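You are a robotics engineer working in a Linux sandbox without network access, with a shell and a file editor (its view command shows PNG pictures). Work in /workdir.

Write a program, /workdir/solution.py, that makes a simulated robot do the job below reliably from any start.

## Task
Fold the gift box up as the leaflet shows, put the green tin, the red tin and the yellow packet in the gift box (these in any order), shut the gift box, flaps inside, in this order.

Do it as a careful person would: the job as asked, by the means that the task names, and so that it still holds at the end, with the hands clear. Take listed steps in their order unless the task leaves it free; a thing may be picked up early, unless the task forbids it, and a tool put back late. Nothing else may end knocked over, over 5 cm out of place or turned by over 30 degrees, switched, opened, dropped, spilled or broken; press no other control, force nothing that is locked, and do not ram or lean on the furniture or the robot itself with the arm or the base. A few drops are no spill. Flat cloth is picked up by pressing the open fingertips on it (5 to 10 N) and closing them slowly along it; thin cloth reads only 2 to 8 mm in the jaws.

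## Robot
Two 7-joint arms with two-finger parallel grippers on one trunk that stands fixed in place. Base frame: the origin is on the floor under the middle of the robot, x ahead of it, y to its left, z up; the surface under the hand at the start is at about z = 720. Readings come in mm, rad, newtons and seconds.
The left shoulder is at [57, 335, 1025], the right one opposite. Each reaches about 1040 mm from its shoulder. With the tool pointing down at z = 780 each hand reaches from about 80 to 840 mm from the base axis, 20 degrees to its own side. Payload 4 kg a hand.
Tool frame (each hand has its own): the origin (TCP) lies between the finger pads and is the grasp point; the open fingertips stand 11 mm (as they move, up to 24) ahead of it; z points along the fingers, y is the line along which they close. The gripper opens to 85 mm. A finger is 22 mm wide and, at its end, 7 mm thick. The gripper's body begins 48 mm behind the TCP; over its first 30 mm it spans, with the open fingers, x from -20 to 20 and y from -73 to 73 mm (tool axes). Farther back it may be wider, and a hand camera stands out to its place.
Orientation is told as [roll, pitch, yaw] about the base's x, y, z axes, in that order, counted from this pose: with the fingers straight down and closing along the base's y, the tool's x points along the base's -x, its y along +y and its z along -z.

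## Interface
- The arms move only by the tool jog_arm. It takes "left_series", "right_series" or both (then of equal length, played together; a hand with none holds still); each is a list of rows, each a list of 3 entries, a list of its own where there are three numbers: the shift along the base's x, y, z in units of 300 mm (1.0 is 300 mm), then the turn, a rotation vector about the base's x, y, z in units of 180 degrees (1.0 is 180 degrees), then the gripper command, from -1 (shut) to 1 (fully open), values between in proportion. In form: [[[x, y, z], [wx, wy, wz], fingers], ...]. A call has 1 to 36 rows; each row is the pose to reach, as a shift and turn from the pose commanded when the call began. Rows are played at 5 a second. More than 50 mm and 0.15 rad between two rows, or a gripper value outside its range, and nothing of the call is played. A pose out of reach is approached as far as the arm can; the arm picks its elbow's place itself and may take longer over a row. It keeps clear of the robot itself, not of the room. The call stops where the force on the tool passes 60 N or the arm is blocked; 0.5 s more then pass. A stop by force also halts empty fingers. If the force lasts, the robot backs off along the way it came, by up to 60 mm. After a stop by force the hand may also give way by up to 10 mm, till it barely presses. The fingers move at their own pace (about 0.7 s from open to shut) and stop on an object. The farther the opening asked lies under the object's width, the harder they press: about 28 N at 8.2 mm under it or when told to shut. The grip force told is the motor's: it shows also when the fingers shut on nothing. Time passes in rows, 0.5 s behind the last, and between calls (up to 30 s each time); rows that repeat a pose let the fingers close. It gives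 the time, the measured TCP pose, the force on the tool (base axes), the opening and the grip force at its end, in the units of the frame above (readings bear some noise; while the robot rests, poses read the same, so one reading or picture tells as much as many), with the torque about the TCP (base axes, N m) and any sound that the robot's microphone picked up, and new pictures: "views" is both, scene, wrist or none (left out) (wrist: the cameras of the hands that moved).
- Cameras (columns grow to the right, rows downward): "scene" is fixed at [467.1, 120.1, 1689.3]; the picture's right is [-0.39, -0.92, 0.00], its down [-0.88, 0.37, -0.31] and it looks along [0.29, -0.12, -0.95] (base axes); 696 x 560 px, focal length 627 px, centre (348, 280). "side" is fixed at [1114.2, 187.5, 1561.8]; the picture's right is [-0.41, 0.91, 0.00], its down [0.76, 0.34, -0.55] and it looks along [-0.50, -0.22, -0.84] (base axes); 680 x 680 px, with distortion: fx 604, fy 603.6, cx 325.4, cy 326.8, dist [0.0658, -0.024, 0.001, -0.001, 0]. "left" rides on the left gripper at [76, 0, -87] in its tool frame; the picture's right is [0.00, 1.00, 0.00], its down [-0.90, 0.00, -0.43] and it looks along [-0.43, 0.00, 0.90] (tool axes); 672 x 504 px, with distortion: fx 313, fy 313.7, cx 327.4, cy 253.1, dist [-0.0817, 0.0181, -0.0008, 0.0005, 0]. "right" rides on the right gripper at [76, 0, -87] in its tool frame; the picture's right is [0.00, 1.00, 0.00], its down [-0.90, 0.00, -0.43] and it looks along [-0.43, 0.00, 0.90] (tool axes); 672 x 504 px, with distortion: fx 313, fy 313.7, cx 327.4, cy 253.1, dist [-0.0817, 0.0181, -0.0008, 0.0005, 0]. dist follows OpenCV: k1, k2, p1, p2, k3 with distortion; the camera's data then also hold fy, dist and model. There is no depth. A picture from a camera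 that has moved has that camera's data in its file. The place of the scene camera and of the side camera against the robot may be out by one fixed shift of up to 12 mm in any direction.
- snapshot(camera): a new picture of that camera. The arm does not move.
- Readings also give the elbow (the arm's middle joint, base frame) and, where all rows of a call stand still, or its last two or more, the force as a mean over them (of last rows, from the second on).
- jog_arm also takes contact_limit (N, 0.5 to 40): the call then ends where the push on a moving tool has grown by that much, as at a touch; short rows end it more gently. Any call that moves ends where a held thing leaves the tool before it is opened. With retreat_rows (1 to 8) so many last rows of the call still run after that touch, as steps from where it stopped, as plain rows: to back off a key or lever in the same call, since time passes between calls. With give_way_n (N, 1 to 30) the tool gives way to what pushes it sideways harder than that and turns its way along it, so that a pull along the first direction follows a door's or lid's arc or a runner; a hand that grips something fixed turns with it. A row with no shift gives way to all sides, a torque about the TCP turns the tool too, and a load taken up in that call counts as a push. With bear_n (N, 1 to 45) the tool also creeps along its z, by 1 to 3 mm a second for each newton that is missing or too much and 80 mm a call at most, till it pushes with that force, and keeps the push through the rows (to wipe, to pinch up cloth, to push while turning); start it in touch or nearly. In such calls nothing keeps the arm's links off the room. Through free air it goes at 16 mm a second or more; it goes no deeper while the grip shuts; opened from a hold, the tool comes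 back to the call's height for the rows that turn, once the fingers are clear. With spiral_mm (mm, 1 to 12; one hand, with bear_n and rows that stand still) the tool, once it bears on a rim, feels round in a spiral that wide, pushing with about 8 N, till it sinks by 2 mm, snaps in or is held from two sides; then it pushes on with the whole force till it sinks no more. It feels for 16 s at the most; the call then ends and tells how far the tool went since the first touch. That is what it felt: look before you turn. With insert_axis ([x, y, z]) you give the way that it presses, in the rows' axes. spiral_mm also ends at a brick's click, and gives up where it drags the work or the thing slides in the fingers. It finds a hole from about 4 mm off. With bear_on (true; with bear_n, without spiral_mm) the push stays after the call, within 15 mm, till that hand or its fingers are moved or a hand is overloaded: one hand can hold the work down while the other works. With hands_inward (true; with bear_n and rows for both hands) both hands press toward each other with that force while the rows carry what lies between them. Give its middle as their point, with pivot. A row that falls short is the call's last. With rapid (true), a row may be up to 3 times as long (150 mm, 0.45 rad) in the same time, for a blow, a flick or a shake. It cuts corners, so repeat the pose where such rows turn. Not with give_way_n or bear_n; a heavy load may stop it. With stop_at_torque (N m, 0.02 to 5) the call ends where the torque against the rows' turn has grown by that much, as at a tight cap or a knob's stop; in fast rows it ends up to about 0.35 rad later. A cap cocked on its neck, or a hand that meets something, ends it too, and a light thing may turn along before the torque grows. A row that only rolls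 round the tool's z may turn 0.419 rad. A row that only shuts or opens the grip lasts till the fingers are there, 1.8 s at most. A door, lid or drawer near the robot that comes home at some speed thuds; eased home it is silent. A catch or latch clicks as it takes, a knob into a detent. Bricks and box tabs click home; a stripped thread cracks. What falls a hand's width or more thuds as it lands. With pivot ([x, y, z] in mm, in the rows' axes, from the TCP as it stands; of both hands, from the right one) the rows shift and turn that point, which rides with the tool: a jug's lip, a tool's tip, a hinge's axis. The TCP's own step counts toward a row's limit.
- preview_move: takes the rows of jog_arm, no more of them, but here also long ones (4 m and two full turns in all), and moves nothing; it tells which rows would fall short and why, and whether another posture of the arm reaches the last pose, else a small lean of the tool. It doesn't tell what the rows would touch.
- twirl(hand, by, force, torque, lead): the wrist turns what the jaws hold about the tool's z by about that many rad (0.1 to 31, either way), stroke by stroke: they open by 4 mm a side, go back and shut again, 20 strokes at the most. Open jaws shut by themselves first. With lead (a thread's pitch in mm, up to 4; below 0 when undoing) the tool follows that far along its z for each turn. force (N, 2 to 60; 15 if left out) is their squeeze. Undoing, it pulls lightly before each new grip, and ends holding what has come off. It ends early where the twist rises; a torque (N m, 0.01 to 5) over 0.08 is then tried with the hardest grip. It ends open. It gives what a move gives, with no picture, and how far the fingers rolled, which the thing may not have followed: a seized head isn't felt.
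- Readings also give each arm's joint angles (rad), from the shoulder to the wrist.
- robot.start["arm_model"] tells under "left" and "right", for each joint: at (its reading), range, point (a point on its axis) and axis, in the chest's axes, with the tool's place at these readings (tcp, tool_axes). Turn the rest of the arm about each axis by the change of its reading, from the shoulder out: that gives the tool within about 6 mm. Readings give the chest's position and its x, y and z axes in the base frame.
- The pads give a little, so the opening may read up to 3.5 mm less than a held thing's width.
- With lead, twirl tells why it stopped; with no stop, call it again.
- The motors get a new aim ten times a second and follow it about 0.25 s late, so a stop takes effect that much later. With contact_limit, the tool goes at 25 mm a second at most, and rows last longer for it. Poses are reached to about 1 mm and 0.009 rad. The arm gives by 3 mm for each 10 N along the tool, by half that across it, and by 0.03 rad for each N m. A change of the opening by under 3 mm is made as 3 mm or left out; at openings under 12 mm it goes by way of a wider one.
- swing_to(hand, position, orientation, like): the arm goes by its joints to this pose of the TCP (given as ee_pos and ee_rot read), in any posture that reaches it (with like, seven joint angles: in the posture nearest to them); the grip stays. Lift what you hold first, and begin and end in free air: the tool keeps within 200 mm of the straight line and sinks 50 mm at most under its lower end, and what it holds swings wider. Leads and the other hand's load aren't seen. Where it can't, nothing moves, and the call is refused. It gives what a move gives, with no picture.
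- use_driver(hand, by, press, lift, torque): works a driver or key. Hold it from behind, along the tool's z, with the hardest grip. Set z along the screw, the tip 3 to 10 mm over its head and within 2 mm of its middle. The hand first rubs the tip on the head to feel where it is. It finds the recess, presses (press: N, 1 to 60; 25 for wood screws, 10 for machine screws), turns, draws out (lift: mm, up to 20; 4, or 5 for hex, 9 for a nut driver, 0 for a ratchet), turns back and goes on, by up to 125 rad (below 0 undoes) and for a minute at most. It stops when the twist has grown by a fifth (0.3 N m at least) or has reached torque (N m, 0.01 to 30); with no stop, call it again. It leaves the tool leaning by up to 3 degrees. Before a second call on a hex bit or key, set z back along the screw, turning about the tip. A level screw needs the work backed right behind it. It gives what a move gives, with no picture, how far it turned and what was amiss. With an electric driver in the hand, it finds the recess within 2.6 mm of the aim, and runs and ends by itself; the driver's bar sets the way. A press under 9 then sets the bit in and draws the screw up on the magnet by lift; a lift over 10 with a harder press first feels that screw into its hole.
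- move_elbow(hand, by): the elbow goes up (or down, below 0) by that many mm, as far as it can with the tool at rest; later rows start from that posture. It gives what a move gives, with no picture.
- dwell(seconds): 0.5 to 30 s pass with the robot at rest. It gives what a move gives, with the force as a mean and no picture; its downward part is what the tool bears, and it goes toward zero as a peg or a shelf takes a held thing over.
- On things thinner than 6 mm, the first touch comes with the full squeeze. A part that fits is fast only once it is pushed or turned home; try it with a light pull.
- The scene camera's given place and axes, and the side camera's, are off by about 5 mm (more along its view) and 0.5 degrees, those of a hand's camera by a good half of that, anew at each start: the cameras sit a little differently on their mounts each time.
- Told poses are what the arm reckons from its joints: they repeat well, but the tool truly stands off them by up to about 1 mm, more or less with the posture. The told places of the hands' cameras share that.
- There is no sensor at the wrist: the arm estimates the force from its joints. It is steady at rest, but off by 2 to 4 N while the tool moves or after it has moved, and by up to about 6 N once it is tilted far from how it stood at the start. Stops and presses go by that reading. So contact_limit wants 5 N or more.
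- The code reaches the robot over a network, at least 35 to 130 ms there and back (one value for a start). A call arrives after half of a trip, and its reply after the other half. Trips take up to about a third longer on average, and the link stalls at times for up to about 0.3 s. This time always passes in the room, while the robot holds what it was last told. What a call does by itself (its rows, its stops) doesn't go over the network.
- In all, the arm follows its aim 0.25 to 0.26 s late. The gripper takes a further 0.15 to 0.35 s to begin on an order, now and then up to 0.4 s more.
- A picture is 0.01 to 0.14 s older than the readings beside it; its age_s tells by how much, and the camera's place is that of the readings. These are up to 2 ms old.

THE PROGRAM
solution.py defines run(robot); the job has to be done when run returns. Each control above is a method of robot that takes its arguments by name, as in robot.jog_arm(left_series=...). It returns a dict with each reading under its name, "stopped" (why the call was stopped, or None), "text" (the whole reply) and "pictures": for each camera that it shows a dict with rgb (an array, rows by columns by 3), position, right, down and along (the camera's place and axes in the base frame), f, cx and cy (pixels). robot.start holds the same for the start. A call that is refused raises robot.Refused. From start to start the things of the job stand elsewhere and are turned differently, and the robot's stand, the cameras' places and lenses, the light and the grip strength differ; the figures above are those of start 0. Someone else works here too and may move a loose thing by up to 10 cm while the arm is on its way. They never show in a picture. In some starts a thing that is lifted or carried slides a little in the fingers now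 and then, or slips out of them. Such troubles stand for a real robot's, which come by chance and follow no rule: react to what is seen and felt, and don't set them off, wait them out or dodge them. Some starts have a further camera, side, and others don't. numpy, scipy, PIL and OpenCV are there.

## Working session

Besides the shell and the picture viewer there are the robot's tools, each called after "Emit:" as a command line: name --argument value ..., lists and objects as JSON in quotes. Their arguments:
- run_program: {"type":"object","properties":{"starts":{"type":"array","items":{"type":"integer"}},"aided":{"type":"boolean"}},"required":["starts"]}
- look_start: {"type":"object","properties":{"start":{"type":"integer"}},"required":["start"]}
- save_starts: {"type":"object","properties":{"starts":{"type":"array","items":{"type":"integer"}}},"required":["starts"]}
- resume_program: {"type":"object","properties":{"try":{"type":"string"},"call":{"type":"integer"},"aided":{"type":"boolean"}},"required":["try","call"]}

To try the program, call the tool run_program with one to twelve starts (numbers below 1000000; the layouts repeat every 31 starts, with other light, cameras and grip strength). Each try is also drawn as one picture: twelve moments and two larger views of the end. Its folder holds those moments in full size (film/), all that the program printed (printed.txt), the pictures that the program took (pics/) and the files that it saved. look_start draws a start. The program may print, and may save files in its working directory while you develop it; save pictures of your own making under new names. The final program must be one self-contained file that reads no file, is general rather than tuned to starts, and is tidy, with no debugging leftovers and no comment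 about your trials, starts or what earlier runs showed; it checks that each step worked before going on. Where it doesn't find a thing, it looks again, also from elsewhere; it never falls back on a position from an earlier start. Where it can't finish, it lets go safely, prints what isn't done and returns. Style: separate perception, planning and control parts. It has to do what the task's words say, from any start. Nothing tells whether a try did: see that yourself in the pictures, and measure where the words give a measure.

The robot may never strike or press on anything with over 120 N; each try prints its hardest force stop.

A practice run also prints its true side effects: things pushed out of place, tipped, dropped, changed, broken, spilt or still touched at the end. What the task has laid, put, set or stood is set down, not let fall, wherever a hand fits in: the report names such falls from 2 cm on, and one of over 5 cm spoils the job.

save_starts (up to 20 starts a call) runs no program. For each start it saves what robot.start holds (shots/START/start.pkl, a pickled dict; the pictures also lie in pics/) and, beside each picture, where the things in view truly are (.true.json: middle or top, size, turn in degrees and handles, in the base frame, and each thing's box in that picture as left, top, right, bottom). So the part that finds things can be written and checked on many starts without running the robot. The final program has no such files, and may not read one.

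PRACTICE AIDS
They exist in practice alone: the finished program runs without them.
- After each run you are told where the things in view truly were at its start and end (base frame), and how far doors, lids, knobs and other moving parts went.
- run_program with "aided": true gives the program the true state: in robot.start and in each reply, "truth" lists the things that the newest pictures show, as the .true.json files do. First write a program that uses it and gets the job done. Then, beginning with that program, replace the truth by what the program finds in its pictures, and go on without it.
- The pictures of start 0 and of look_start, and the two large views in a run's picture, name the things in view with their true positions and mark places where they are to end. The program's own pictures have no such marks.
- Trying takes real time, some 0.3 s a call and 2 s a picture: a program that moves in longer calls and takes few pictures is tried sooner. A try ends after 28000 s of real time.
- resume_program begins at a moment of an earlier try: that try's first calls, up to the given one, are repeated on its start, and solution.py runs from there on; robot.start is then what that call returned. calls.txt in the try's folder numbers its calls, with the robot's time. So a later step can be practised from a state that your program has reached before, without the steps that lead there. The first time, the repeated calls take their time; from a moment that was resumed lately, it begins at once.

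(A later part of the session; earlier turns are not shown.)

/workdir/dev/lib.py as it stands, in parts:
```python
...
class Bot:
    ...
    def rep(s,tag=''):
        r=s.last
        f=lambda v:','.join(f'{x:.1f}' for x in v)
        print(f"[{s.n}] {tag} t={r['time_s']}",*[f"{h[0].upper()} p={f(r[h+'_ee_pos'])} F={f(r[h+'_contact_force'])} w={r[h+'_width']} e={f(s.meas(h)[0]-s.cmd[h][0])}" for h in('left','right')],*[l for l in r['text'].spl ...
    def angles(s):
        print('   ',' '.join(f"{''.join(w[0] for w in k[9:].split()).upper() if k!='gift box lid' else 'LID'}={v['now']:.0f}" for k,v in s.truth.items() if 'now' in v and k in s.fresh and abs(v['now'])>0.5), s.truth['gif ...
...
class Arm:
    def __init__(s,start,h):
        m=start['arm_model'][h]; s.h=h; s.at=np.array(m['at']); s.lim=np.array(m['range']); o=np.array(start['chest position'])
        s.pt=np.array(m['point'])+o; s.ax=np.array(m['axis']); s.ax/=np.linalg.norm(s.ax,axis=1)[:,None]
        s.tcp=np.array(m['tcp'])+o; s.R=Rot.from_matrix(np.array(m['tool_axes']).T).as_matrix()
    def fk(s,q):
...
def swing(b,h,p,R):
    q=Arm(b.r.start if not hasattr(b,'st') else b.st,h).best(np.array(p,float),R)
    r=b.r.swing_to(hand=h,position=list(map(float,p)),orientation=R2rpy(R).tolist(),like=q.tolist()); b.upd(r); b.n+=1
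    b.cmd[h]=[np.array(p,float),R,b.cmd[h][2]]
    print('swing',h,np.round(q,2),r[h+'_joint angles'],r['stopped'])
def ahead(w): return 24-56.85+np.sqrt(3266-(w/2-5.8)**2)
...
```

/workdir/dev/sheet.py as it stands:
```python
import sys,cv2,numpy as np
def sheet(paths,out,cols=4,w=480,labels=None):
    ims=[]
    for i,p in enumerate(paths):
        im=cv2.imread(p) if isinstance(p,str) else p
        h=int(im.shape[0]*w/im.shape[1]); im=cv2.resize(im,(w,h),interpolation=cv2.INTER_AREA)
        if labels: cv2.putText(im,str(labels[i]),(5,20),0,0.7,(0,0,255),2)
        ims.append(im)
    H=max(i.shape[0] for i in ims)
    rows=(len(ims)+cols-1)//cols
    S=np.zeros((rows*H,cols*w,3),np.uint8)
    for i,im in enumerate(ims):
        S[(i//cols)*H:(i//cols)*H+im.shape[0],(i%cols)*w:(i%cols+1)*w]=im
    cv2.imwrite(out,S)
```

```bash
cd /workdir
cat > core.py <<'E'
"""Fold a mailer box from its flat blank, fill it and shut it."""
import numpy as np
import cv2
from scipy.spatial.transform import Rotation

# ----------------------------------------------------------------------------
# Geometry (mm, degrees)
# ----------------------------------------------------------------------------
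X, Y, UP = np.eye(3)
TABLE = 720.0
HALF = 1.5                              # half the card's thickness
TOOL_DOWN = np.diag([-1.0, 1.0, -1.0])
HANDS = ("left", "right")


def vec(*values):
    return np.array(values, float)


def unit(v):
    return v / np.linalg.norm(v)


def sind(a):
    return np.sin(np.radians(a))


def cosd(a):
    return np.cos(np.radians(a))


def ramp(x, x0, x1):
    return float(np.clip((x - x0) / (x1 - x0), 0.0, 1.0))


def turn(axis, degrees):
    x, y, z = axis
    k = np.array([[0, -z, y], [z, 0, -x], [-y, x, 0]])
    return np.eye(3) + sind(degrees) * k + (1 - cosd(degrees)) * k @ k


def rotvec(matrix):
    return Rotation.from_matrix(matrix).as_rotvec()


def wrap(degrees):
    return (degrees + 180.0) % 360.0 - 180.0


class Panel:
    """A stiff piece of the blank, drawn flat: u across, v from the front wall to the lid."""

    def __init__(self, parent, hinge, out, outline):
        self.parent = parent
        self.hinge = vec(*hinge, 0)
        self.out = vec(*out, 0)
        self.outline = np.array([(u, v, 0) for u, v in outline], float)
        self.length = float(((self.outline - self.hinge) @ self.out).max())

    def mirrored(self, parent, su=1, sv=1):
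        flip = vec(su, sv)
        return Panel(parent, self.hinge[:2] * flip, self.out[:2] * flip, self.outline[:, :2] * flip)


def both_sides(half):
    return half + [(-u, v) for u, v in reversed(half)]


def make_panels():
    p = {
        "base": Panel(None, (0, 0), (0, 1), both_sides([(86.5, -76.5), (86.5, 76.5)])),
        "near side": Panel("base", (86.5, 0), (1, 0), [(86.5, -73.1), (139.8, -73.1), (139.8, 73.1), (86.5, 73.1)]),
        "near back ear": Panel("near side", (114, 73.1), (0, 1),
                               [(89.8, 73.1), (138, 73.1), (138, 112), (128, 132), (89.8, 132)]),
        "front": Panel("base", (0, -76.5), (0, -1), both_sides([(88, -76.5), (88, -129.7)])),
        "top": Panel("front", (0, -129.7), (0, -1), both_sides([(85, -129.7), (85, -136.3)])),
        "inner": Panel("top", (0, -136.3), (0, -1), both_sides(
            [(85, -136.3), (82.5, -186), (68, -186), (65, -189.2), (35, -189.2), (32, -186)])),
        "back": Panel("base", (0, 76.5), (0, 1), both_sides([(86.5, 76.5), (86.5, 129.5)])),
        "lid": Panel("back", (0, 129.5), (0, 1), both_sides([(82, 129.5), (82, 272.6)])),
        "flap": Panel("lid", (0, 272.6), (0, 1), both_sides([(78, 272.6), (66, 317)])),
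        "near wing": Panel("lid", (82, 216), (1, 0),
                           [(82, 134.5), (100, 142), (112, 156), (126, 184), (126, 249), (82, 266)]),
    }
    p["near front ear"] = p["near back ear"].mirrored("near side", sv=-1)
    for name in [n for n in p if n.startswith("near")]:
        p[name.replace("near", "far")] = p[name].mirrored(p[name].parent.replace("near", "far"), su=-1)
    return p


PANELS = make_panels()


class Box:
    """The box's place on the table and the angle of every crease."""

    def __init__(self, x, y, yaw, angles=None):
        self.x, self.y, self.yaw = float(x), float(y), float(yaw)
        self.angles = dict.fromkeys(PANELS, 0.0)
        self.angles.update(angles or {})

    def folded(self, angles):
        return Box(self.x, self.y, self.yaw, {**self.angles, **angles})

    def shifted(self, shift):
        return Box(self.x + shift[0], self.y + shift[1], self.yaw, self.angles)

    def frame(self, name):
        """Rotation and offset that take a panel's flat drawing to the base frame."""
        panel = PANELS[name]
        if panel.parent is None:
            return turn(UP, self.yaw), vec(self.x, self.y, TABLE + HALF)
        rot, off = self.frame(panel.parent)
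        fold = turn(np.cross(panel.out, UP), self.angles[name])
        return rot @ fold, off + rot @ (panel.hinge - fold @ panel.hinge)

    def point(self, name, u, v, height=0.0):
        rot, off = self.frame(name)
        return rot @ vec(u, v, height) + off

    def crease(self, name):
        """Middle of a panel's crease, the way from it to the free edge, and the inner face's normal."""
        rot, off = self.frame(name)
        return rot @ PANELS[name].hinge + off, rot @ PANELS[name].out, rot[:, 2]

    def way(self, u, v):
        return turn(UP, self.yaw) @ vec(u, v, 0)


# ----------------------------------------------------------------------------
# Planning: the gripper and the arms
# ----------------------------------------------------------------------------
PAD = 11.0                              # half a finger's width
WRIST = 310.0                           # from the TCP back to the wrist's centre
REACH = 705.0                           # from the shoulder to the wrist, with some bend left in the elbow
SHOULDER = {"left": vec(57, 335, 1025), "right": vec(57, -335, 1025)}


def tip_ahead(width):
    """How far the fingertips stand ahead of the TCP."""
    return -32.85 + np.sqrt(3266 - (width / 2 - 5.8) ** 2)


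def tool(camera_side, pitch=0.0):
    """Fingers down with the camera toward camera_side; pitch leans the hand that way."""
    side = unit(camera_side * vec(1, 1, 0))
    upright = np.column_stack([side, np.cross(-UP, side), -UP])
    return turn(np.cross(UP, side), pitch) @ upright


def pose(tip, rot, width, local=(0.0, 0.0)):
    """The hand's pose with a point of the fingertips' plane at tip."""
    return tip - rot @ vec(*local, tip_ahead(width)), rot, width


def stretch(hand, hand_pose):
    position, rot, _ = hand_pose
    return np.linalg.norm(position - WRIST * rot[:, 2] - SHOULDER[hand])


def leaned(hand, tips, rot, width):
    """rot, leaned toward the shoulder just enough to bring all tips within reach."""
    axis = unit(np.cross(UP, SHOULDER[hand] - np.mean(tips, axis=0)))
    for lean in range(0, 46, 2):
        result = turn(axis, lean) @ rot
        if max(stretch(hand, pose(tip, result, width)) for tip in tips) < REACH:
            break
    return result


class Arm:
    """Kinematics of one arm, to choose its posture."""

    def __init__(self, start, hand):
        model, chest = start["arm_model"][hand], vec(*start["chest position"])
        self.zero = np.array(model["at"])
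        self.limits = np.array(model["range"])
        self.points = np.array(model["point"]) + chest
        self.axes = np.array([unit(vec(*a)) for a in model["axis"]])
        self.tcp = vec(*model["tcp"]) + chest
        self.rot = Rotation.from_matrix(np.array(model["tool_axes"]).T).as_matrix()

    def forward(self, joints):
        rot, off, points, axes = np.eye(3), np.zeros(3), [], []
        for point, axis, angle in zip(self.points, self.axes, joints - self.zero):
            points.append(rot @ point + off)
            axes.append(rot @ axis)
            step = turn(axis, np.degrees(angle))
            off, rot = off + rot @ (point - step @ point), rot @ step
        return rot @ self.tcp + off, rot @ self.rot, np.array(points), np.array(axes)

    def strain(self, joints):
        """Each joint's reading from -1 to 1 over its range."""
        return (joints - self.limits.mean(axis=1)) / np.ptp(self.limits, axis=1) * 2

    def solve(self, position, rot, joints, steps=40):
        for step in range(steps):
            tcp, now, points, axes = self.forward(joints)
            error = np.r_[(position - tcp) / 300, rotvec(rot @ now.T)]
            jacobian = np.vstack([np.cross(axes, tcp - points).T / 300, axes.T])
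            inverse = jacobian.T @ np.linalg.inv(jacobian @ jacobian.T + 1e-3 * np.eye(6))
            ease = -0.3 * self.strain(joints) ** 9 * (step < steps - 6)
            move = inverse @ error + (np.eye(7) - inverse @ jacobian) @ ease
            move *= min(1.0, 0.4 / max(abs(move).max(), 1e-9))
            joints = np.clip(joints + move, self.limits[:, 0] + 0.02, self.limits[:, 1] - 0.02)
        return joints, 300 * np.linalg.norm(error)

    def posture(self, position, rot):
        """Elbow-up joint angles for a pose, with the most room left in the wrist's roll."""
        options = [self.solve(position, rot, vec(-0.1, 0.7, -0.6, 1.4, 0.3, 1.2, roll)) for roll in (-2, 0, 2)]
        return min(options, key=lambda o: o[1] + abs(self.strain(o[0])[6]))[0]


def pushing_tip(origin, out, inward, length, rot, overlap):
    """Where the fingertips' middle is while they bear on a panel's outer face or on its edge."""
    side, ahead = rot[:, 0], rot[:, 2]
    if side @ out > 0:
        return origin + length * out - HALF * inward + PAD * side + overlap * ahead
    return origin + (length - overlap + 4 * (side @ out)) * out - (HALF + PAD * abs(side @ inward)) * inward


# ----------------------------------------------------------------------------
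# Control
# ----------------------------------------------------------------------------
class Trouble(Exception):
    """A step that did not work."""


class Hands:
    """Moves the two hands through poses given as (position, rotation, opening)."""

    TRAVEL = TABLE + 190

    def __init__(self, robot):
        self.robot = robot
        self.reading = robot.start
        self.arms = {hand: Arm(robot.start, hand) for hand in HANDS}
        self.aim = {hand: (*self.measured(hand), round(self.opening(hand))) for hand in HANDS}
        self.clicks = 0

    def measured(self, hand):
        rot = Rotation.from_euler("xyz", self.reading[hand + "_ee_rot"]).as_matrix() @ TOOL_DOWN
        return vec(*self.reading[hand + "_ee_pos"]), rot

    def force(self, hand):
        return vec(*self.reading[hand + "_contact_force"])

    def opening(self, hand):
        return self.reading[hand + "_width"]

    def note(self, reading):
        self.reading = reading
        self.clicks += reading["text"].count("click")

    def rows(self, hand, poses, step, spin):
        position, rot, _ = self.aim[hand]
        rows = []
        for goal, goal_rot, width in poses:
            twist = rotvec(goal_rot @ rot.T)
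            count = int(np.ceil(max(np.linalg.norm(goal - position) / step, np.linalg.norm(twist) / spin, 1)))
            for part in np.arange(1, count + 1) / count:
                rows.append((position + part * (goal - position),
                             Rotation.from_rotvec(part * twist).as_matrix() @ rot, width))
            position, rot = goal, goal_rot
        return rows

    def move(self, paths, step=40.0, spin=0.13, may_stop=False, **options):
        """Plays one path a hand. Returns whether they were played to their end."""
        rows = {hand: self.rows(hand, poses, step, spin) for hand, poses in paths.items()}
        total = max(map(len, rows.values()))
        rows = {hand: r + r[-1:] * (total - len(r)) for hand, r in rows.items()}
        size = min(36, int(3.0 / spin))
        for first in range(0, total, size):
            series = {}
            for hand, part in rows.items():
                position, rot, _ = self.aim[hand]
                series[hand + "_series"] = [
                    [((p - position) / 300).tolist(), (rotvec(r @ rot.T) / np.pi).tolist(),
                     float(np.clip(w / 42.5 - 1, -1, 1))] for p, r, w in part[first:first + size]]
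                self.aim[hand] = part[first:first + size][-1]
            self.note(self.robot.jog_arm(**series, **options))
            short = [line for line in self.reading["text"].splitlines() if "short by" in line]
            if self.reading["stopped"] or short:
                for hand in rows:
                    self.aim[hand] = (*self.measured(hand), self.aim[hand][2])
                if may_stop and not short:
                    return False
                raise Trouble(self.reading["stopped"] or short[0])
        return True

    def shifted(self, hand, shift, width=None):
        position, rot, now = self.aim[hand]
        return position + shift, rot, now if width is None else width

    def grip(self, hand, width):
        self.move({hand: [self.shifted(hand, 0, width)] * 4})

    def wait(self, seconds):
        self.note(self.robot.dwell(seconds=seconds))

    def rise(self, hand, height=None):
        lift = (height or self.TRAVEL) - self.aim[hand][0][2]
        if lift > 1:
            self.move({hand: [self.shifted(hand, lift * UP)]})

    def swing(self, hand, position, rot):
        """Goes through free air to a pose, into a posture that suits it."""
        arm = self.arms[hand]
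        joints = arm.posture(position, rot)
        if abs(joints - vec(*self.reading[hand + "_joint angles"])).max() < 0.5:
            self.move({hand: [(position, rot, self.aim[hand][2])]})
            return
        orientation = Rotation.from_matrix(rot @ TOOL_DOWN).as_euler("xyz")
        try:
            self.note(self.robot.swing_to(hand=hand, position=position.tolist(),
                                          orientation=orientation.tolist(), like=joints.tolist()))
        except self.robot.Refused as refusal:
            raise Trouble(str(refusal))
        if self.reading["stopped"]:
            self.aim[hand] = (*self.measured(hand), self.aim[hand][2])
            raise Trouble(self.reading["stopped"])
        self.aim[hand] = (position, rot, self.aim[hand][2])

    def hover(self, hand, goal, height=None):
        """Rises, travels and stops above a pose, with the fingers set."""
        position, rot, width = goal
        height = height or self.TRAVEL
        self.rise(hand, height)
        above = vec(*position[:2], height)
        while stretch(hand, (above, rot, width)) > REACH + 10:
            above = above + 5 * unit((SHOULDER[hand] - above) * vec(1, 1, 0))
        self.swing(hand, above, rot)
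        self.aim[hand] = (above, rot, width)

    def park(self, hand):
        side = 1 if hand == "left" else -1
        self.rise(hand)
        self.move({hand: [(vec(420, 130 * side + (-130 if side < 0 else 130) + (-200 if side < 0 else 0), TABLE + 230), *self.aim[hand][1:])]})


def other(hand):
    return HANDS[hand == "left"]


class Folder:
    """The hand movements that fold the box."""

    def __init__(self, hands):
        self.hands = hands

    def hold(self, hand, spot, away, lean=15.0, depth=15.0):
        """Presses the card down at spot with shut fingers, the hand leaning toward away."""
        rot = leaned(hand, [spot], tool(away, lean), 0)
        low = PAD * abs(rot[2, 0]) + 7 * abs(rot[2, 1])
        touch = spot + low * UP
        self.hands.hover(hand, pose(touch, rot, 0))
        self.hands.move({hand: [pose(touch + 70 * UP, rot, 0), pose(touch + 8 * UP, rot, 0)]})
        self.hands.move({hand: [pose(touch - depth * UP, rot, 0)]}, step=6)

    def let_go(self, hand):
        position, rot = self.hands.measured(hand)
        width = self.hands.aim[hand][2]
        self.hands.move({hand: [(position + 2 * UP, rot, width), (position + 12 * UP, rot, width),
                                (position + 70 * UP, rot, width)]})
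        self.hands.rise(hand)

    def pick_edge(self, hand, edge, out, width=40.0):
        """Raises a flat edge: one finger lifts it by friction, then the other, kept low, takes it over."""
        hands = self.hands
        along = np.cross(UP, out)

        def at(inward, height, yaw, roll):
            rot = turn(UP, -yaw) @ turn(out, -roll) @ tool(out)
            corner = edge - inward * out - (width / 2 + 3) * along
            return pose(vec(*corner[:2], TABLE + height), rot, width, (-PAD, width / 2 + 3))

        hands.hover(hand, at(-8, 0, 8, 0))
        hands.move({hand: [at(-8, 70, 8, 0), at(-8, 8, 8, 0)]})
        hands.move({hand: [at(-8, -0.7, 8, 0)]}, step=4)
        rest = hands.force(hand)
        holder = other(hand)
        hands.move({hand: [at(9, -0.7, 8, 0)] * 2, holder: [hands.shifted(holder, 0)] * 2 + [hands.shifted(holder, 4 * out)]}, step=4)
        push = (hands.force(hand) - rest) @ out
        give = (hands.measured(hand)[0] - hands.aim[hand][0]) @ out
        print('push', push, 'give', give)
        inward = 9 + np.clip(9 - push, -3, 6)
        rows = [at(inward, -0.7, 8, 0)] + [at(inward, roll, 8, roll) for roll in (2, 4, 6, 8, 10)]
        rows += [at(inward, 10, yaw, 10) for yaw in (6, 4, 2, 0)]
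        return rows, inward

    def fold_up(self, hand, box, name, offset, angle, pitch, width=40.0, seconds=10):
        """Raises a panel from the table and bends it to angle."""
        origin, out, _ = box.folded({name: 0}).crease(name)
        length = PANELS[name].length
        origin = origin + offset * np.cross(UP, out)
        rows, inward = self.pick_edge(hand, origin + length * out, out, width)
        origin = origin - (inward - 7) * out
        first = np.degrees(np.arcsin(9.0 / length))

        def at(a):
            k = ramp(a, first, first + 30)
            rot = tool(out, pitch * k)
            way, normal = cosd(a) * out + sind(a) * UP, cosd(a) * UP - sind(a) * out
            preload = 7 * (1 - ramp(a + pitch, 35, 65))
            tip = pushing_tip(origin, way, normal, length - preload, rot, 4.5 + 9.5 * ramp(a, first, 70))
            return pose(tip, turn(out, -10 * (1 - k)) @ rot, width)

        rows += [at(a) for a in np.arange(first + 4, 60, 4)] + [at(a) for a in np.linspace(60, angle, int((angle - 60) / 7) + 2)]
        self.hands.move({hand: rows}, spin=0.08)
        self.hands.wait(seconds)
        self.report('bent')
        back = [at(a) for a in np.linspace(angle, angle / 2 - 2, 10)]
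        self.hands.move({hand: back + [(back[-1][0] + 6 * out + 40 * UP, *back[-1][1:])]})
        self.hands.rise(hand)

    def report(self, tag):
        pass
E
cat > dev/harness.py <<'E'
import sys; sys.path.insert(0,'/workdir')
import numpy as np, core
from core import *
NAMES={'right side':'near side','left side':'far side','right back ear':'near back ear','left back ear':'far back ear','right front ear':'near front ear','left front ear':'far front ear','front wall':'front','wall top':'top','inner wall':'inner','back wall':'back','lid':'lid','lid flap':'flap','right lid wing':'near wing','left lid wing':'far wing'}
SH={v:''.join(w[0] for w in v.split()).upper() if ' ' in v else v for v in NAMES.values()}
class Spy:
    """counts calls and collects truth"""
    def __init__(s,robot,n0=0):
        s._r=robot; s.start=robot.start; s.Refused=robot.Refused; s.n=n0; s.truth={}; s.fresh=set(); s.take(robot.start)
    def take(s,r):
        if r.get('truth'):
            for x in r['truth']: s.truth[x['name']]=x; s.fresh.add(x['name'])
    def __getattr__(s,k):
        f=getattr(s._r,k)
        def g(**a):
            s.n+=1; r=f(**a); s.take(r)
            for l in r['text'].split('\n'):
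                if 'sound' in l or 'click' in l or 'thud' in l: print(f'[{s.n}]',l[:100])
            if r.get('stopped'): print(f'[{s.n}] STOP',r['stopped'][:110])
            return r
        return g
    def box(s,snap=True,cams=('scene','side')):
        if snap:
            s.fresh=set()
            for c in cams:
                if c!='side' or s.side: s.snapshot(camera=c)
        b=s.truth['gift box']
        return Box(b['centre'][0],b['centre'][1],b['yaw'],{v:s.truth['gift box '+k]['now'] for k,v in NAMES.items() if 'gift box '+k in s.truth})
    side=True
    def show(s,tag,hands=None,snap=True,cams=('scene','side')):
        b=s.box(snap,cams); f=lambda v:','.join(f'{x:.0f}' for x in v)
        print(f'[{s.n}] {tag}:',f'{b.x:.0f},{b.y:.0f},{b.yaw:.0f} tilt{s.truth["gift box"]["tilt"]}',' '.join(f"{SH[v]}={b.angles[v]:.0f}{'' if 'gift box '+k in s.fresh else '?'}" for k,v in NAMES.items() if abs(b.angles[v])>1),
              *([f"| {h[0]} F={f(hands.force(h))} e={f(hands.measured(h)[0]-hands.aim[h][0])}" for h in HANDS] if hands else []))
        return b
E
python3 - <<'E'
import sys; sys.path.insert(0,'/workdir')
from core import *
out=vec(-1,0,0); along=np.cross(UP,out); w=40
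rot=turn(UP,-8)@turn(out,-10)@tool(out)
print(np.round(tool(out),2), np.round(tool(out,20),2), along)
p=pose(vec(0,0,10),rot,w,(-11,23))
for y in (23,-23): print(y, np.round(p[0]+rot@vec(-11,y,tip_ahead(w)),1))
E
```

```text
[[-1.  0.  0.]
 [ 0.  1.  0.]
 [ 0.  0. -1.]] [[-0.94  0.    0.34]
 [ 0.    1.    0.  ]
 [-0.34  0.   -0.94]] [ 0. -1.  0.]
23 [ 0.  0. 10.]
-23 [ -6.3 -44.9   2. ]
```

```bash
cd /workdir && cat core.py
```

```text
"""Fold a mailer box from its flat blank, fill it and shut it."""
import numpy as np
import cv2
from scipy.spatial.transform import Rotation

# ----------------------------------------------------------------------------
# Geometry (mm, degrees)
# ----------------------------------------------------------------------------
X, Y, UP = np.eye(3)
TABLE = 720.0
HALF = 1.5                              # half the card's thickness
TOOL_DOWN = np.diag([-1.0, 1.0, -1.0])
HANDS = ("left", "right")


def vec(*values):
    return np.array(values, float)


def unit(v):
    return v / np.linalg.norm(v)


def sind(a):
    return np.sin(np.radians(a))


def cosd(a):
    return np.cos(np.radians(a))


def ramp(x, x0, x1):
    return float(np.clip((x - x0) / (x1 - x0), 0.0, 1.0))


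def turn(axis, degrees):
    x, y, z = axis
    k = np.array([[0, -z, y], [z, 0, -x], [-y, x, 0]])
    return np.eye(3) + sind(degrees) * k + (1 - cosd(degrees)) * k @ k


def rotvec(matrix):
    return Rotation.from_matrix(matrix).as_rotvec()


def wrap(degrees):
    return (degrees + 180.0) % 360.0 - 180.0


class Panel:
    """A stiff piece of the blank, drawn flat: u across, v from the front wall to the lid."""

    def __init__(self, parent, hinge, out, outline):
        self.parent = parent
        self.hinge = vec(*hinge, 0)
        self.out = vec(*out, 0)
        self.outline = np.array([(u, v, 0) for u, v in outline], float)
        self.length = float(((self.outline - self.hinge) @ self.out).max())

    def mirrored(self, parent, su=1, sv=1):
        flip = vec(su, sv)
        return Panel(parent, self.hinge[:2] * flip, self.out[:2] * flip, self.outline[:, :2] * flip)


def both_sides(half):
    return half + [(-u, v) for u, v in reversed(half)]


def make_panels():
    p = {
        "base": Panel(None, (0, 0), (0, 1), both_sides([(86.5, -76.5), (86.5, 76.5)])),
        "near side": Panel("base", (86.5, 0), (1, 0), [(86.5, -73.1), (139.8, -73.1), (139.8, 73.1), (86.5, 73.1)]),
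        "near back ear": Panel("near side", (114, 73.1), (0, 1),
                               [(89.8, 73.1), (138, 73.1), (138, 112), (128, 132), (89.8, 132)]),
        "front": Panel("base", (0, -76.5), (0, -1), both_sides([(88, -76.5), (88, -129.7)])),
        "top": Panel("front", (0, -129.7), (0, -1), both_sides([(85, -129.7), (85, -136.3)])),
        "inner": Panel("top", (0, -136.3), (0, -1), both_sides(
            [(85, -136.3), (82.5, -186), (68, -186), (65, -189.2), (35, -189.2), (32, -186)])),
        "back": Panel("base", (0, 76.5), (0, 1), both_sides([(86.5, 76.5), (86.5, 129.5)])),
        "lid": Panel("back", (0, 129.5), (0, 1), both_sides([(82, 129.5), (82, 272.6)])),
        "flap": Panel("lid", (0, 272.6), (0, 1), both_sides([(78, 272.6), (66, 317)])),
        "near wing": Panel("lid", (82, 216), (1, 0),
                           [(82, 134.5), (100, 142), (112, 156), (126, 184), (126, 249), (82, 266)]),
    }
    p["near front ear"] = p["near back ear"].mirrored("near side", sv=-1)
    for name in [n for n in p if n.startswith("near")]:
        p[name.replace("near", "far")] = p[name].mirrored(p[name].parent.replace("near", "far"), su=-1)
    return p


PANELS = make_panels()


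class Box:
    """The box's place on the table and the angle of every crease."""

    def __init__(self, x, y, yaw, angles=None):
        self.x, self.y, self.yaw = float(x), float(y), float(yaw)
        self.angles = dict.fromkeys(PANELS, 0.0)
        self.angles.update(angles or {})

    def folded(self, angles):
        return Box(self.x, self.y, self.yaw, {**self.angles, **angles})

    def shifted(self, shift):
        return Box(self.x + shift[0], self.y + shift[1], self.yaw, self.angles)

    def frame(self, name):
        """Rotation and offset that take a panel's flat drawing to the base frame."""
        panel = PANELS[name]
        if panel.parent is None:
            return turn(UP, self.yaw), vec(self.x, self.y, TABLE + HALF)
        rot, off = self.frame(panel.parent)
        fold = turn(np.cross(panel.out, UP), self.angles[name])
        return rot @ fold, off + rot @ (panel.hinge - fold @ panel.hinge)

    def point(self, name, u, v, height=0.0):
        rot, off = self.frame(name)
        return rot @ vec(u, v, height) + off

    def crease(self, name):
        """Middle of a panel's crease, the way from it to the free edge, and the inner face's normal."""
        rot, off = self.frame(name)
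        return rot @ PANELS[name].hinge + off, rot @ PANELS[name].out, rot[:, 2]

    def way(self, u, v):
        return turn(UP, self.yaw) @ vec(u, v, 0)


# ----------------------------------------------------------------------------
# Planning: the gripper and the arms
# ----------------------------------------------------------------------------
PAD = 11.0                              # half a finger's width
WRIST = 310.0                           # from the TCP back to the wrist's centre
REACH = 705.0                           # from the shoulder to the wrist, with some bend left in the elbow
SHOULDER = {"left": vec(57, 335, 1025), "right": vec(57, -335, 1025)}


def tip_ahead(width):
    """How far the fingertips stand ahead of the TCP."""
    return -32.85 + np.sqrt(3266 - (width / 2 - 5.8) ** 2)


def tool(camera_side, pitch=0.0):
    """Fingers down with the camera toward camera_side; pitch leans the hand that way."""
    side = unit(camera_side * vec(1, 1, 0))
    upright = np.column_stack([side, np.cross(-UP, side), -UP])
    return turn(np.cross(UP, side), pitch) @ upright


def pose(tip, rot, width, local=(0.0, 0.0)):
    """The hand's pose with a point of the fingertips' plane at tip."""
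    return tip - rot @ vec(*local, tip_ahead(width)), rot, width


def stretch(hand, hand_pose):
    position, rot, _ = hand_pose
    return np.linalg.norm(position - WRIST * rot[:, 2] - SHOULDER[hand])


def leaned(hand, tips, rot, width):
    """rot, leaned toward the shoulder just enough to bring all tips within reach."""
    axis = unit(np.cross(UP, SHOULDER[hand] - np.mean(tips, axis=0)))
    for lean in range(0, 46, 2):
        result = turn(axis, lean) @ rot
        if max(stretch(hand, pose(tip, result, width)) for tip in tips) < REACH:
            break
    return result


class Arm:
    """Kinematics of one arm, to choose its posture."""

    def __init__(self, start, hand):
        model, chest = start["arm_model"][hand], vec(*start["chest position"])
        self.zero = np.array(model["at"])
        self.limits = np.array(model["range"])
        self.points = np.array(model["point"]) + chest
        self.axes = np.array([unit(vec(*a)) for a in model["axis"]])
        self.tcp = vec(*model["tcp"]) + chest
        self.rot = Rotation.from_matrix(np.array(model["tool_axes"]).T).as_matrix()

    def forward(self, joints):
        rot, off, points, axes = np.eye(3), np.zeros(3), [], []
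        for point, axis, angle in zip(self.points, self.axes, joints - self.zero):
            points.append(rot @ point + off)
            axes.append(rot @ axis)
            step = turn(axis, np.degrees(angle))
            off, rot = off + rot @ (point - step @ point), rot @ step
        return rot @ self.tcp + off, rot @ self.rot, np.array(points), np.array(axes)

    def strain(self, joints):
        """Each joint's reading from -1 to 1 over its range."""
        return (joints - self.limits.mean(axis=1)) / np.ptp(self.limits, axis=1) * 2

    def solve(self, position, rot, joints, steps=40):
        for step in range(steps):
            tcp, now, points, axes = self.forward(joints)
            error = np.r_[(position - tcp) / 300, rotvec(rot @ now.T)]
            jacobian = np.vstack([np.cross(axes, tcp - points).T / 300, axes.T])
            inverse = jacobian.T @ np.linalg.inv(jacobian @ jacobian.T + 1e-3 * np.eye(6))
            ease = -0.3 * self.strain(joints) ** 9 * (step < steps - 6)
            move = inverse @ error + (np.eye(7) - inverse @ jacobian) @ ease
            move *= min(1.0, 0.4 / max(abs(move).max(), 1e-9))
            joints = np.clip(joints + move, self.limits[:, 0] + 0.02, self.limits[:, 1] - 0.02)
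        return joints, 300 * np.linalg.norm(error)

    def posture(self, position, rot):
        """Elbow-up joint angles for a pose, with the most room left in the wrist's roll."""
        options = [self.solve(position, rot, vec(-0.1, 0.7, -0.6, 1.4, 0.3, 1.2, roll)) for roll in (-2, 0, 2)]
        return min(options, key=lambda o: o[1] + abs(self.strain(o[0])[6]))[0]


def pushing_tip(origin, out, inward, length, rot, overlap):
    """Where the fingertips' middle is while they bear on a panel's outer face or on its edge."""
    side, ahead = rot[:, 0], rot[:, 2]
    if side @ out > 0:
        return origin + length * out - HALF * inward + PAD * side + overlap * ahead
    return origin + (length - overlap + 4 * (side @ out)) * out - (HALF + PAD * abs(side @ inward)) * inward


# ----------------------------------------------------------------------------
# Control
# ----------------------------------------------------------------------------
class Trouble(Exception):
    """A step that did not work."""


class Hands:
    """Moves the two hands through poses given as (position, rotation, opening)."""

    TRAVEL = TABLE + 190

    def __init__(self, robot):
        self.robot = robot
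        self.reading = robot.start
        self.arms = {hand: Arm(robot.start, hand) for hand in HANDS}
        self.aim = {hand: (*self.measured(hand), round(self.opening(hand))) for hand in HANDS}
        self.clicks = 0

    def measured(self, hand):
        rot = Rotation.from_euler("xyz", self.reading[hand + "_ee_rot"]).as_matrix() @ TOOL_DOWN
        return vec(*self.reading[hand + "_ee_pos"]), rot

    def force(self, hand):
        return vec(*self.reading[hand + "_contact_force"])

    def opening(self, hand):
        return self.reading[hand + "_width"]

    def note(self, reading):
        self.reading = reading
        self.clicks += reading["text"].count("click")

    def rows(self, hand, poses, step, spin):
        position, rot, _ = self.aim[hand]
        rows = []
        for goal, goal_rot, width in poses:
            twist = rotvec(goal_rot @ rot.T)
            count = int(np.ceil(max(np.linalg.norm(goal - position) / step, np.linalg.norm(twist) / spin, 1)))
            for part in np.arange(1, count + 1) / count:
                rows.append((position + part * (goal - position),
                             Rotation.from_rotvec(part * twist).as_matrix() @ rot, width))
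            position, rot = goal, goal_rot
        return rows

    def move(self, paths, step=40.0, spin=0.13, may_stop=False, **options):
        """Plays one path a hand. Returns whether they were played to their end."""
        rows = {hand: self.rows(hand, poses, step, spin) for hand, poses in paths.items()}
        total = max(map(len, rows.values()))
        rows = {hand: r + r[-1:] * (total - len(r)) for hand, r in rows.items()}
        size = min(36, int(3.0 / spin))
        for first in range(0, total, size):
            series = {}
            for hand, part in rows.items():
                position, rot, _ = self.aim[hand]
                series[hand + "_series"] = [
                    [((p - position) / 300).tolist(), (rotvec(r @ rot.T) / np.pi).tolist(),
                     float(np.clip(w / 42.5 - 1, -1, 1))] for p, r, w in part[first:first + size]]
                self.aim[hand] = part[first:first + size][-1]
            self.note(self.robot.jog_arm(**series, **options))
            short = [line for line in self.reading["text"].splitlines() if "short by" in line]
            if self.reading["stopped"] or short:
                for hand in rows:
                    self.aim[hand] = (*self.measured(hand), self.aim[hand][2])
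                if may_stop and not short:
                    return False
                raise Trouble(self.reading["stopped"] or short[0])
        return True

    def shifted(self, hand, shift, width=None):
        position, rot, now = self.aim[hand]
        return position + shift, rot, now if width is None else width

    def grip(self, hand, width):
        self.move({hand: [self.shifted(hand, 0, width)] * 4})

    def wait(self, seconds):
        self.note(self.robot.dwell(seconds=seconds))

    def rise(self, hand, height=None):
        lift = (height or self.TRAVEL) - self.aim[hand][0][2]
        if lift > 1:
            self.move({hand: [self.shifted(hand, lift * UP)]})

    def swing(self, hand, position, rot):
        """Goes through free air to a pose, into a posture that suits it."""
        arm = self.arms[hand]
        joints = arm.posture(position, rot)
        if abs(joints - vec(*self.reading[hand + "_joint angles"])).max() < 0.5:
            self.move({hand: [(position, rot, self.aim[hand][2])]})
            return
        orientation = Rotation.from_matrix(rot @ TOOL_DOWN).as_euler("xyz")
        try:
            self.note(self.robot.swing_to(hand=hand, position=position.tolist(),
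                                          orientation=orientation.tolist(), like=joints.tolist()))
        except self.robot.Refused as refusal:
            raise Trouble(str(refusal))
        if self.reading["stopped"]:
            self.aim[hand] = (*self.measured(hand), self.aim[hand][2])
            raise Trouble(self.reading["stopped"])
        self.aim[hand] = (position, rot, self.aim[hand][2])

    def hover(self, hand, goal, height=None):
        """Rises, travels and stops above a pose, with the fingers set."""
        position, rot, width = goal
        height = height or self.TRAVEL
        self.rise(hand, height)
        above = vec(*position[:2], height)
        while stretch(hand, (above, rot, width)) > REACH + 10:
            above = above + 5 * unit((SHOULDER[hand] - above) * vec(1, 1, 0))
        self.swing(hand, above, rot)
        self.aim[hand] = (above, rot, width)

    def park(self, hand):
        side = 1 if hand == "left" else -1
        self.rise(hand)
        self.move({hand: [(vec(420, 130 * side + (-130 if side < 0 else 130) + (-200 if side < 0 else 0), TABLE + 230), *self.aim[hand][1:])]})


def other(hand):
    return HANDS[hand == "left"]


class Folder:
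    """The hand movements that fold the box."""

    def __init__(self, hands):
        self.hands = hands

    def hold(self, hand, spot, away, lean=15.0, depth=15.0):
        """Presses the card down at spot with shut fingers, the hand leaning toward away."""
        rot = leaned(hand, [spot], tool(away, lean), 0)
        low = PAD * abs(rot[2, 0]) + 7 * abs(rot[2, 1])
        touch = spot + low * UP
        self.hands.hover(hand, pose(touch, rot, 0))
        self.hands.move({hand: [pose(touch + 70 * UP, rot, 0), pose(touch + 8 * UP, rot, 0)]})
        self.hands.move({hand: [pose(touch - depth * UP, rot, 0)]}, step=6)

    def let_go(self, hand):
        position, rot = self.hands.measured(hand)
        width = self.hands.aim[hand][2]
        self.hands.move({hand: [(position + 2 * UP, rot, width), (position + 12 * UP, rot, width),
                                (position + 70 * UP, rot, width)]})
        self.hands.rise(hand)

    def pick_edge(self, hand, edge, out, width=40.0):
        """Raises a flat edge: one finger lifts it by friction, then the other, kept low, takes it over."""
        hands = self.hands
        along = np.cross(UP, out)

        def at(inward, height, yaw, roll):
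            rot = turn(UP, -yaw) @ turn(out, -roll) @ tool(out)
            corner = edge - inward * out - (width / 2 + 3) * along
            return pose(vec(*corner[:2], TABLE + height), rot, width, (-PAD, width / 2 + 3))

        hands.hover(hand, at(-8, 0, 8, 0))
        hands.move({hand: [at(-8, 70, 8, 0), at(-8, 8, 8, 0)]})
        hands.move({hand: [at(-8, -0.7, 8, 0)]}, step=4)
        rest = hands.force(hand)
        holder = other(hand)
        hands.move({hand: [at(9, -0.7, 8, 0)] * 2, holder: [hands.shifted(holder, 0)] * 2 + [hands.shifted(holder, 4 * out)]}, step=4)
        push = (hands.force(hand) - rest) @ out
        give = (hands.measured(hand)[0] - hands.aim[hand][0]) @ out
        print('push', push, 'give', give)
        inward = 9 + np.clip(9 - push, -3, 6)
        rows = [at(inward, -0.7, 8, 0)] + [at(inward, roll, 8, roll) for roll in (2, 4, 6, 8, 10)]
        rows += [at(inward, 10, yaw, 10) for yaw in (6, 4, 2, 0)]
        return rows, inward

    def fold_up(self, hand, box, name, offset, angle, pitch, width=40.0, seconds=10):
        """Raises a panel from the table and bends it to angle."""
        origin, out, _ = box.folded({name: 0}).crease(name)
        length = PANELS[name].length
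        origin = origin + offset * np.cross(UP, out)
        rows, inward = self.pick_edge(hand, origin + length * out, out, width)
        origin = origin - (inward - 7) * out
        first = np.degrees(np.arcsin(9.0 / length))

        def at(a):
            k = ramp(a, first, first + 30)
            rot = tool(out, pitch * k)
            way, normal = cosd(a) * out + sind(a) * UP, cosd(a) * UP - sind(a) * out
            preload = 7 * (1 - ramp(a + pitch, 35, 65))
            tip = pushing_tip(origin, way, normal, length - preload, rot, 4.5 + 9.5 * ramp(a, first, 70))
            return pose(tip, turn(out, -10 * (1 - k)) @ rot, width)

        rows += [at(a) for a in np.arange(first + 4, 60, 4)] + [at(a) for a in np.linspace(60, angle, int((angle - 60) / 7) + 2)]
        self.hands.move({hand: rows}, spin=0.08)
        self.hands.wait(seconds)
        self.report('bent')
        back = [at(a) for a in np.linspace(angle, angle / 2 - 2, 10)]
        self.hands.move({hand: back + [(back[-1][0] + 6 * out + 40 * UP, *back[-1][1:])]})
        self.hands.rise(hand)

    def report(self, tag):
        pass
```

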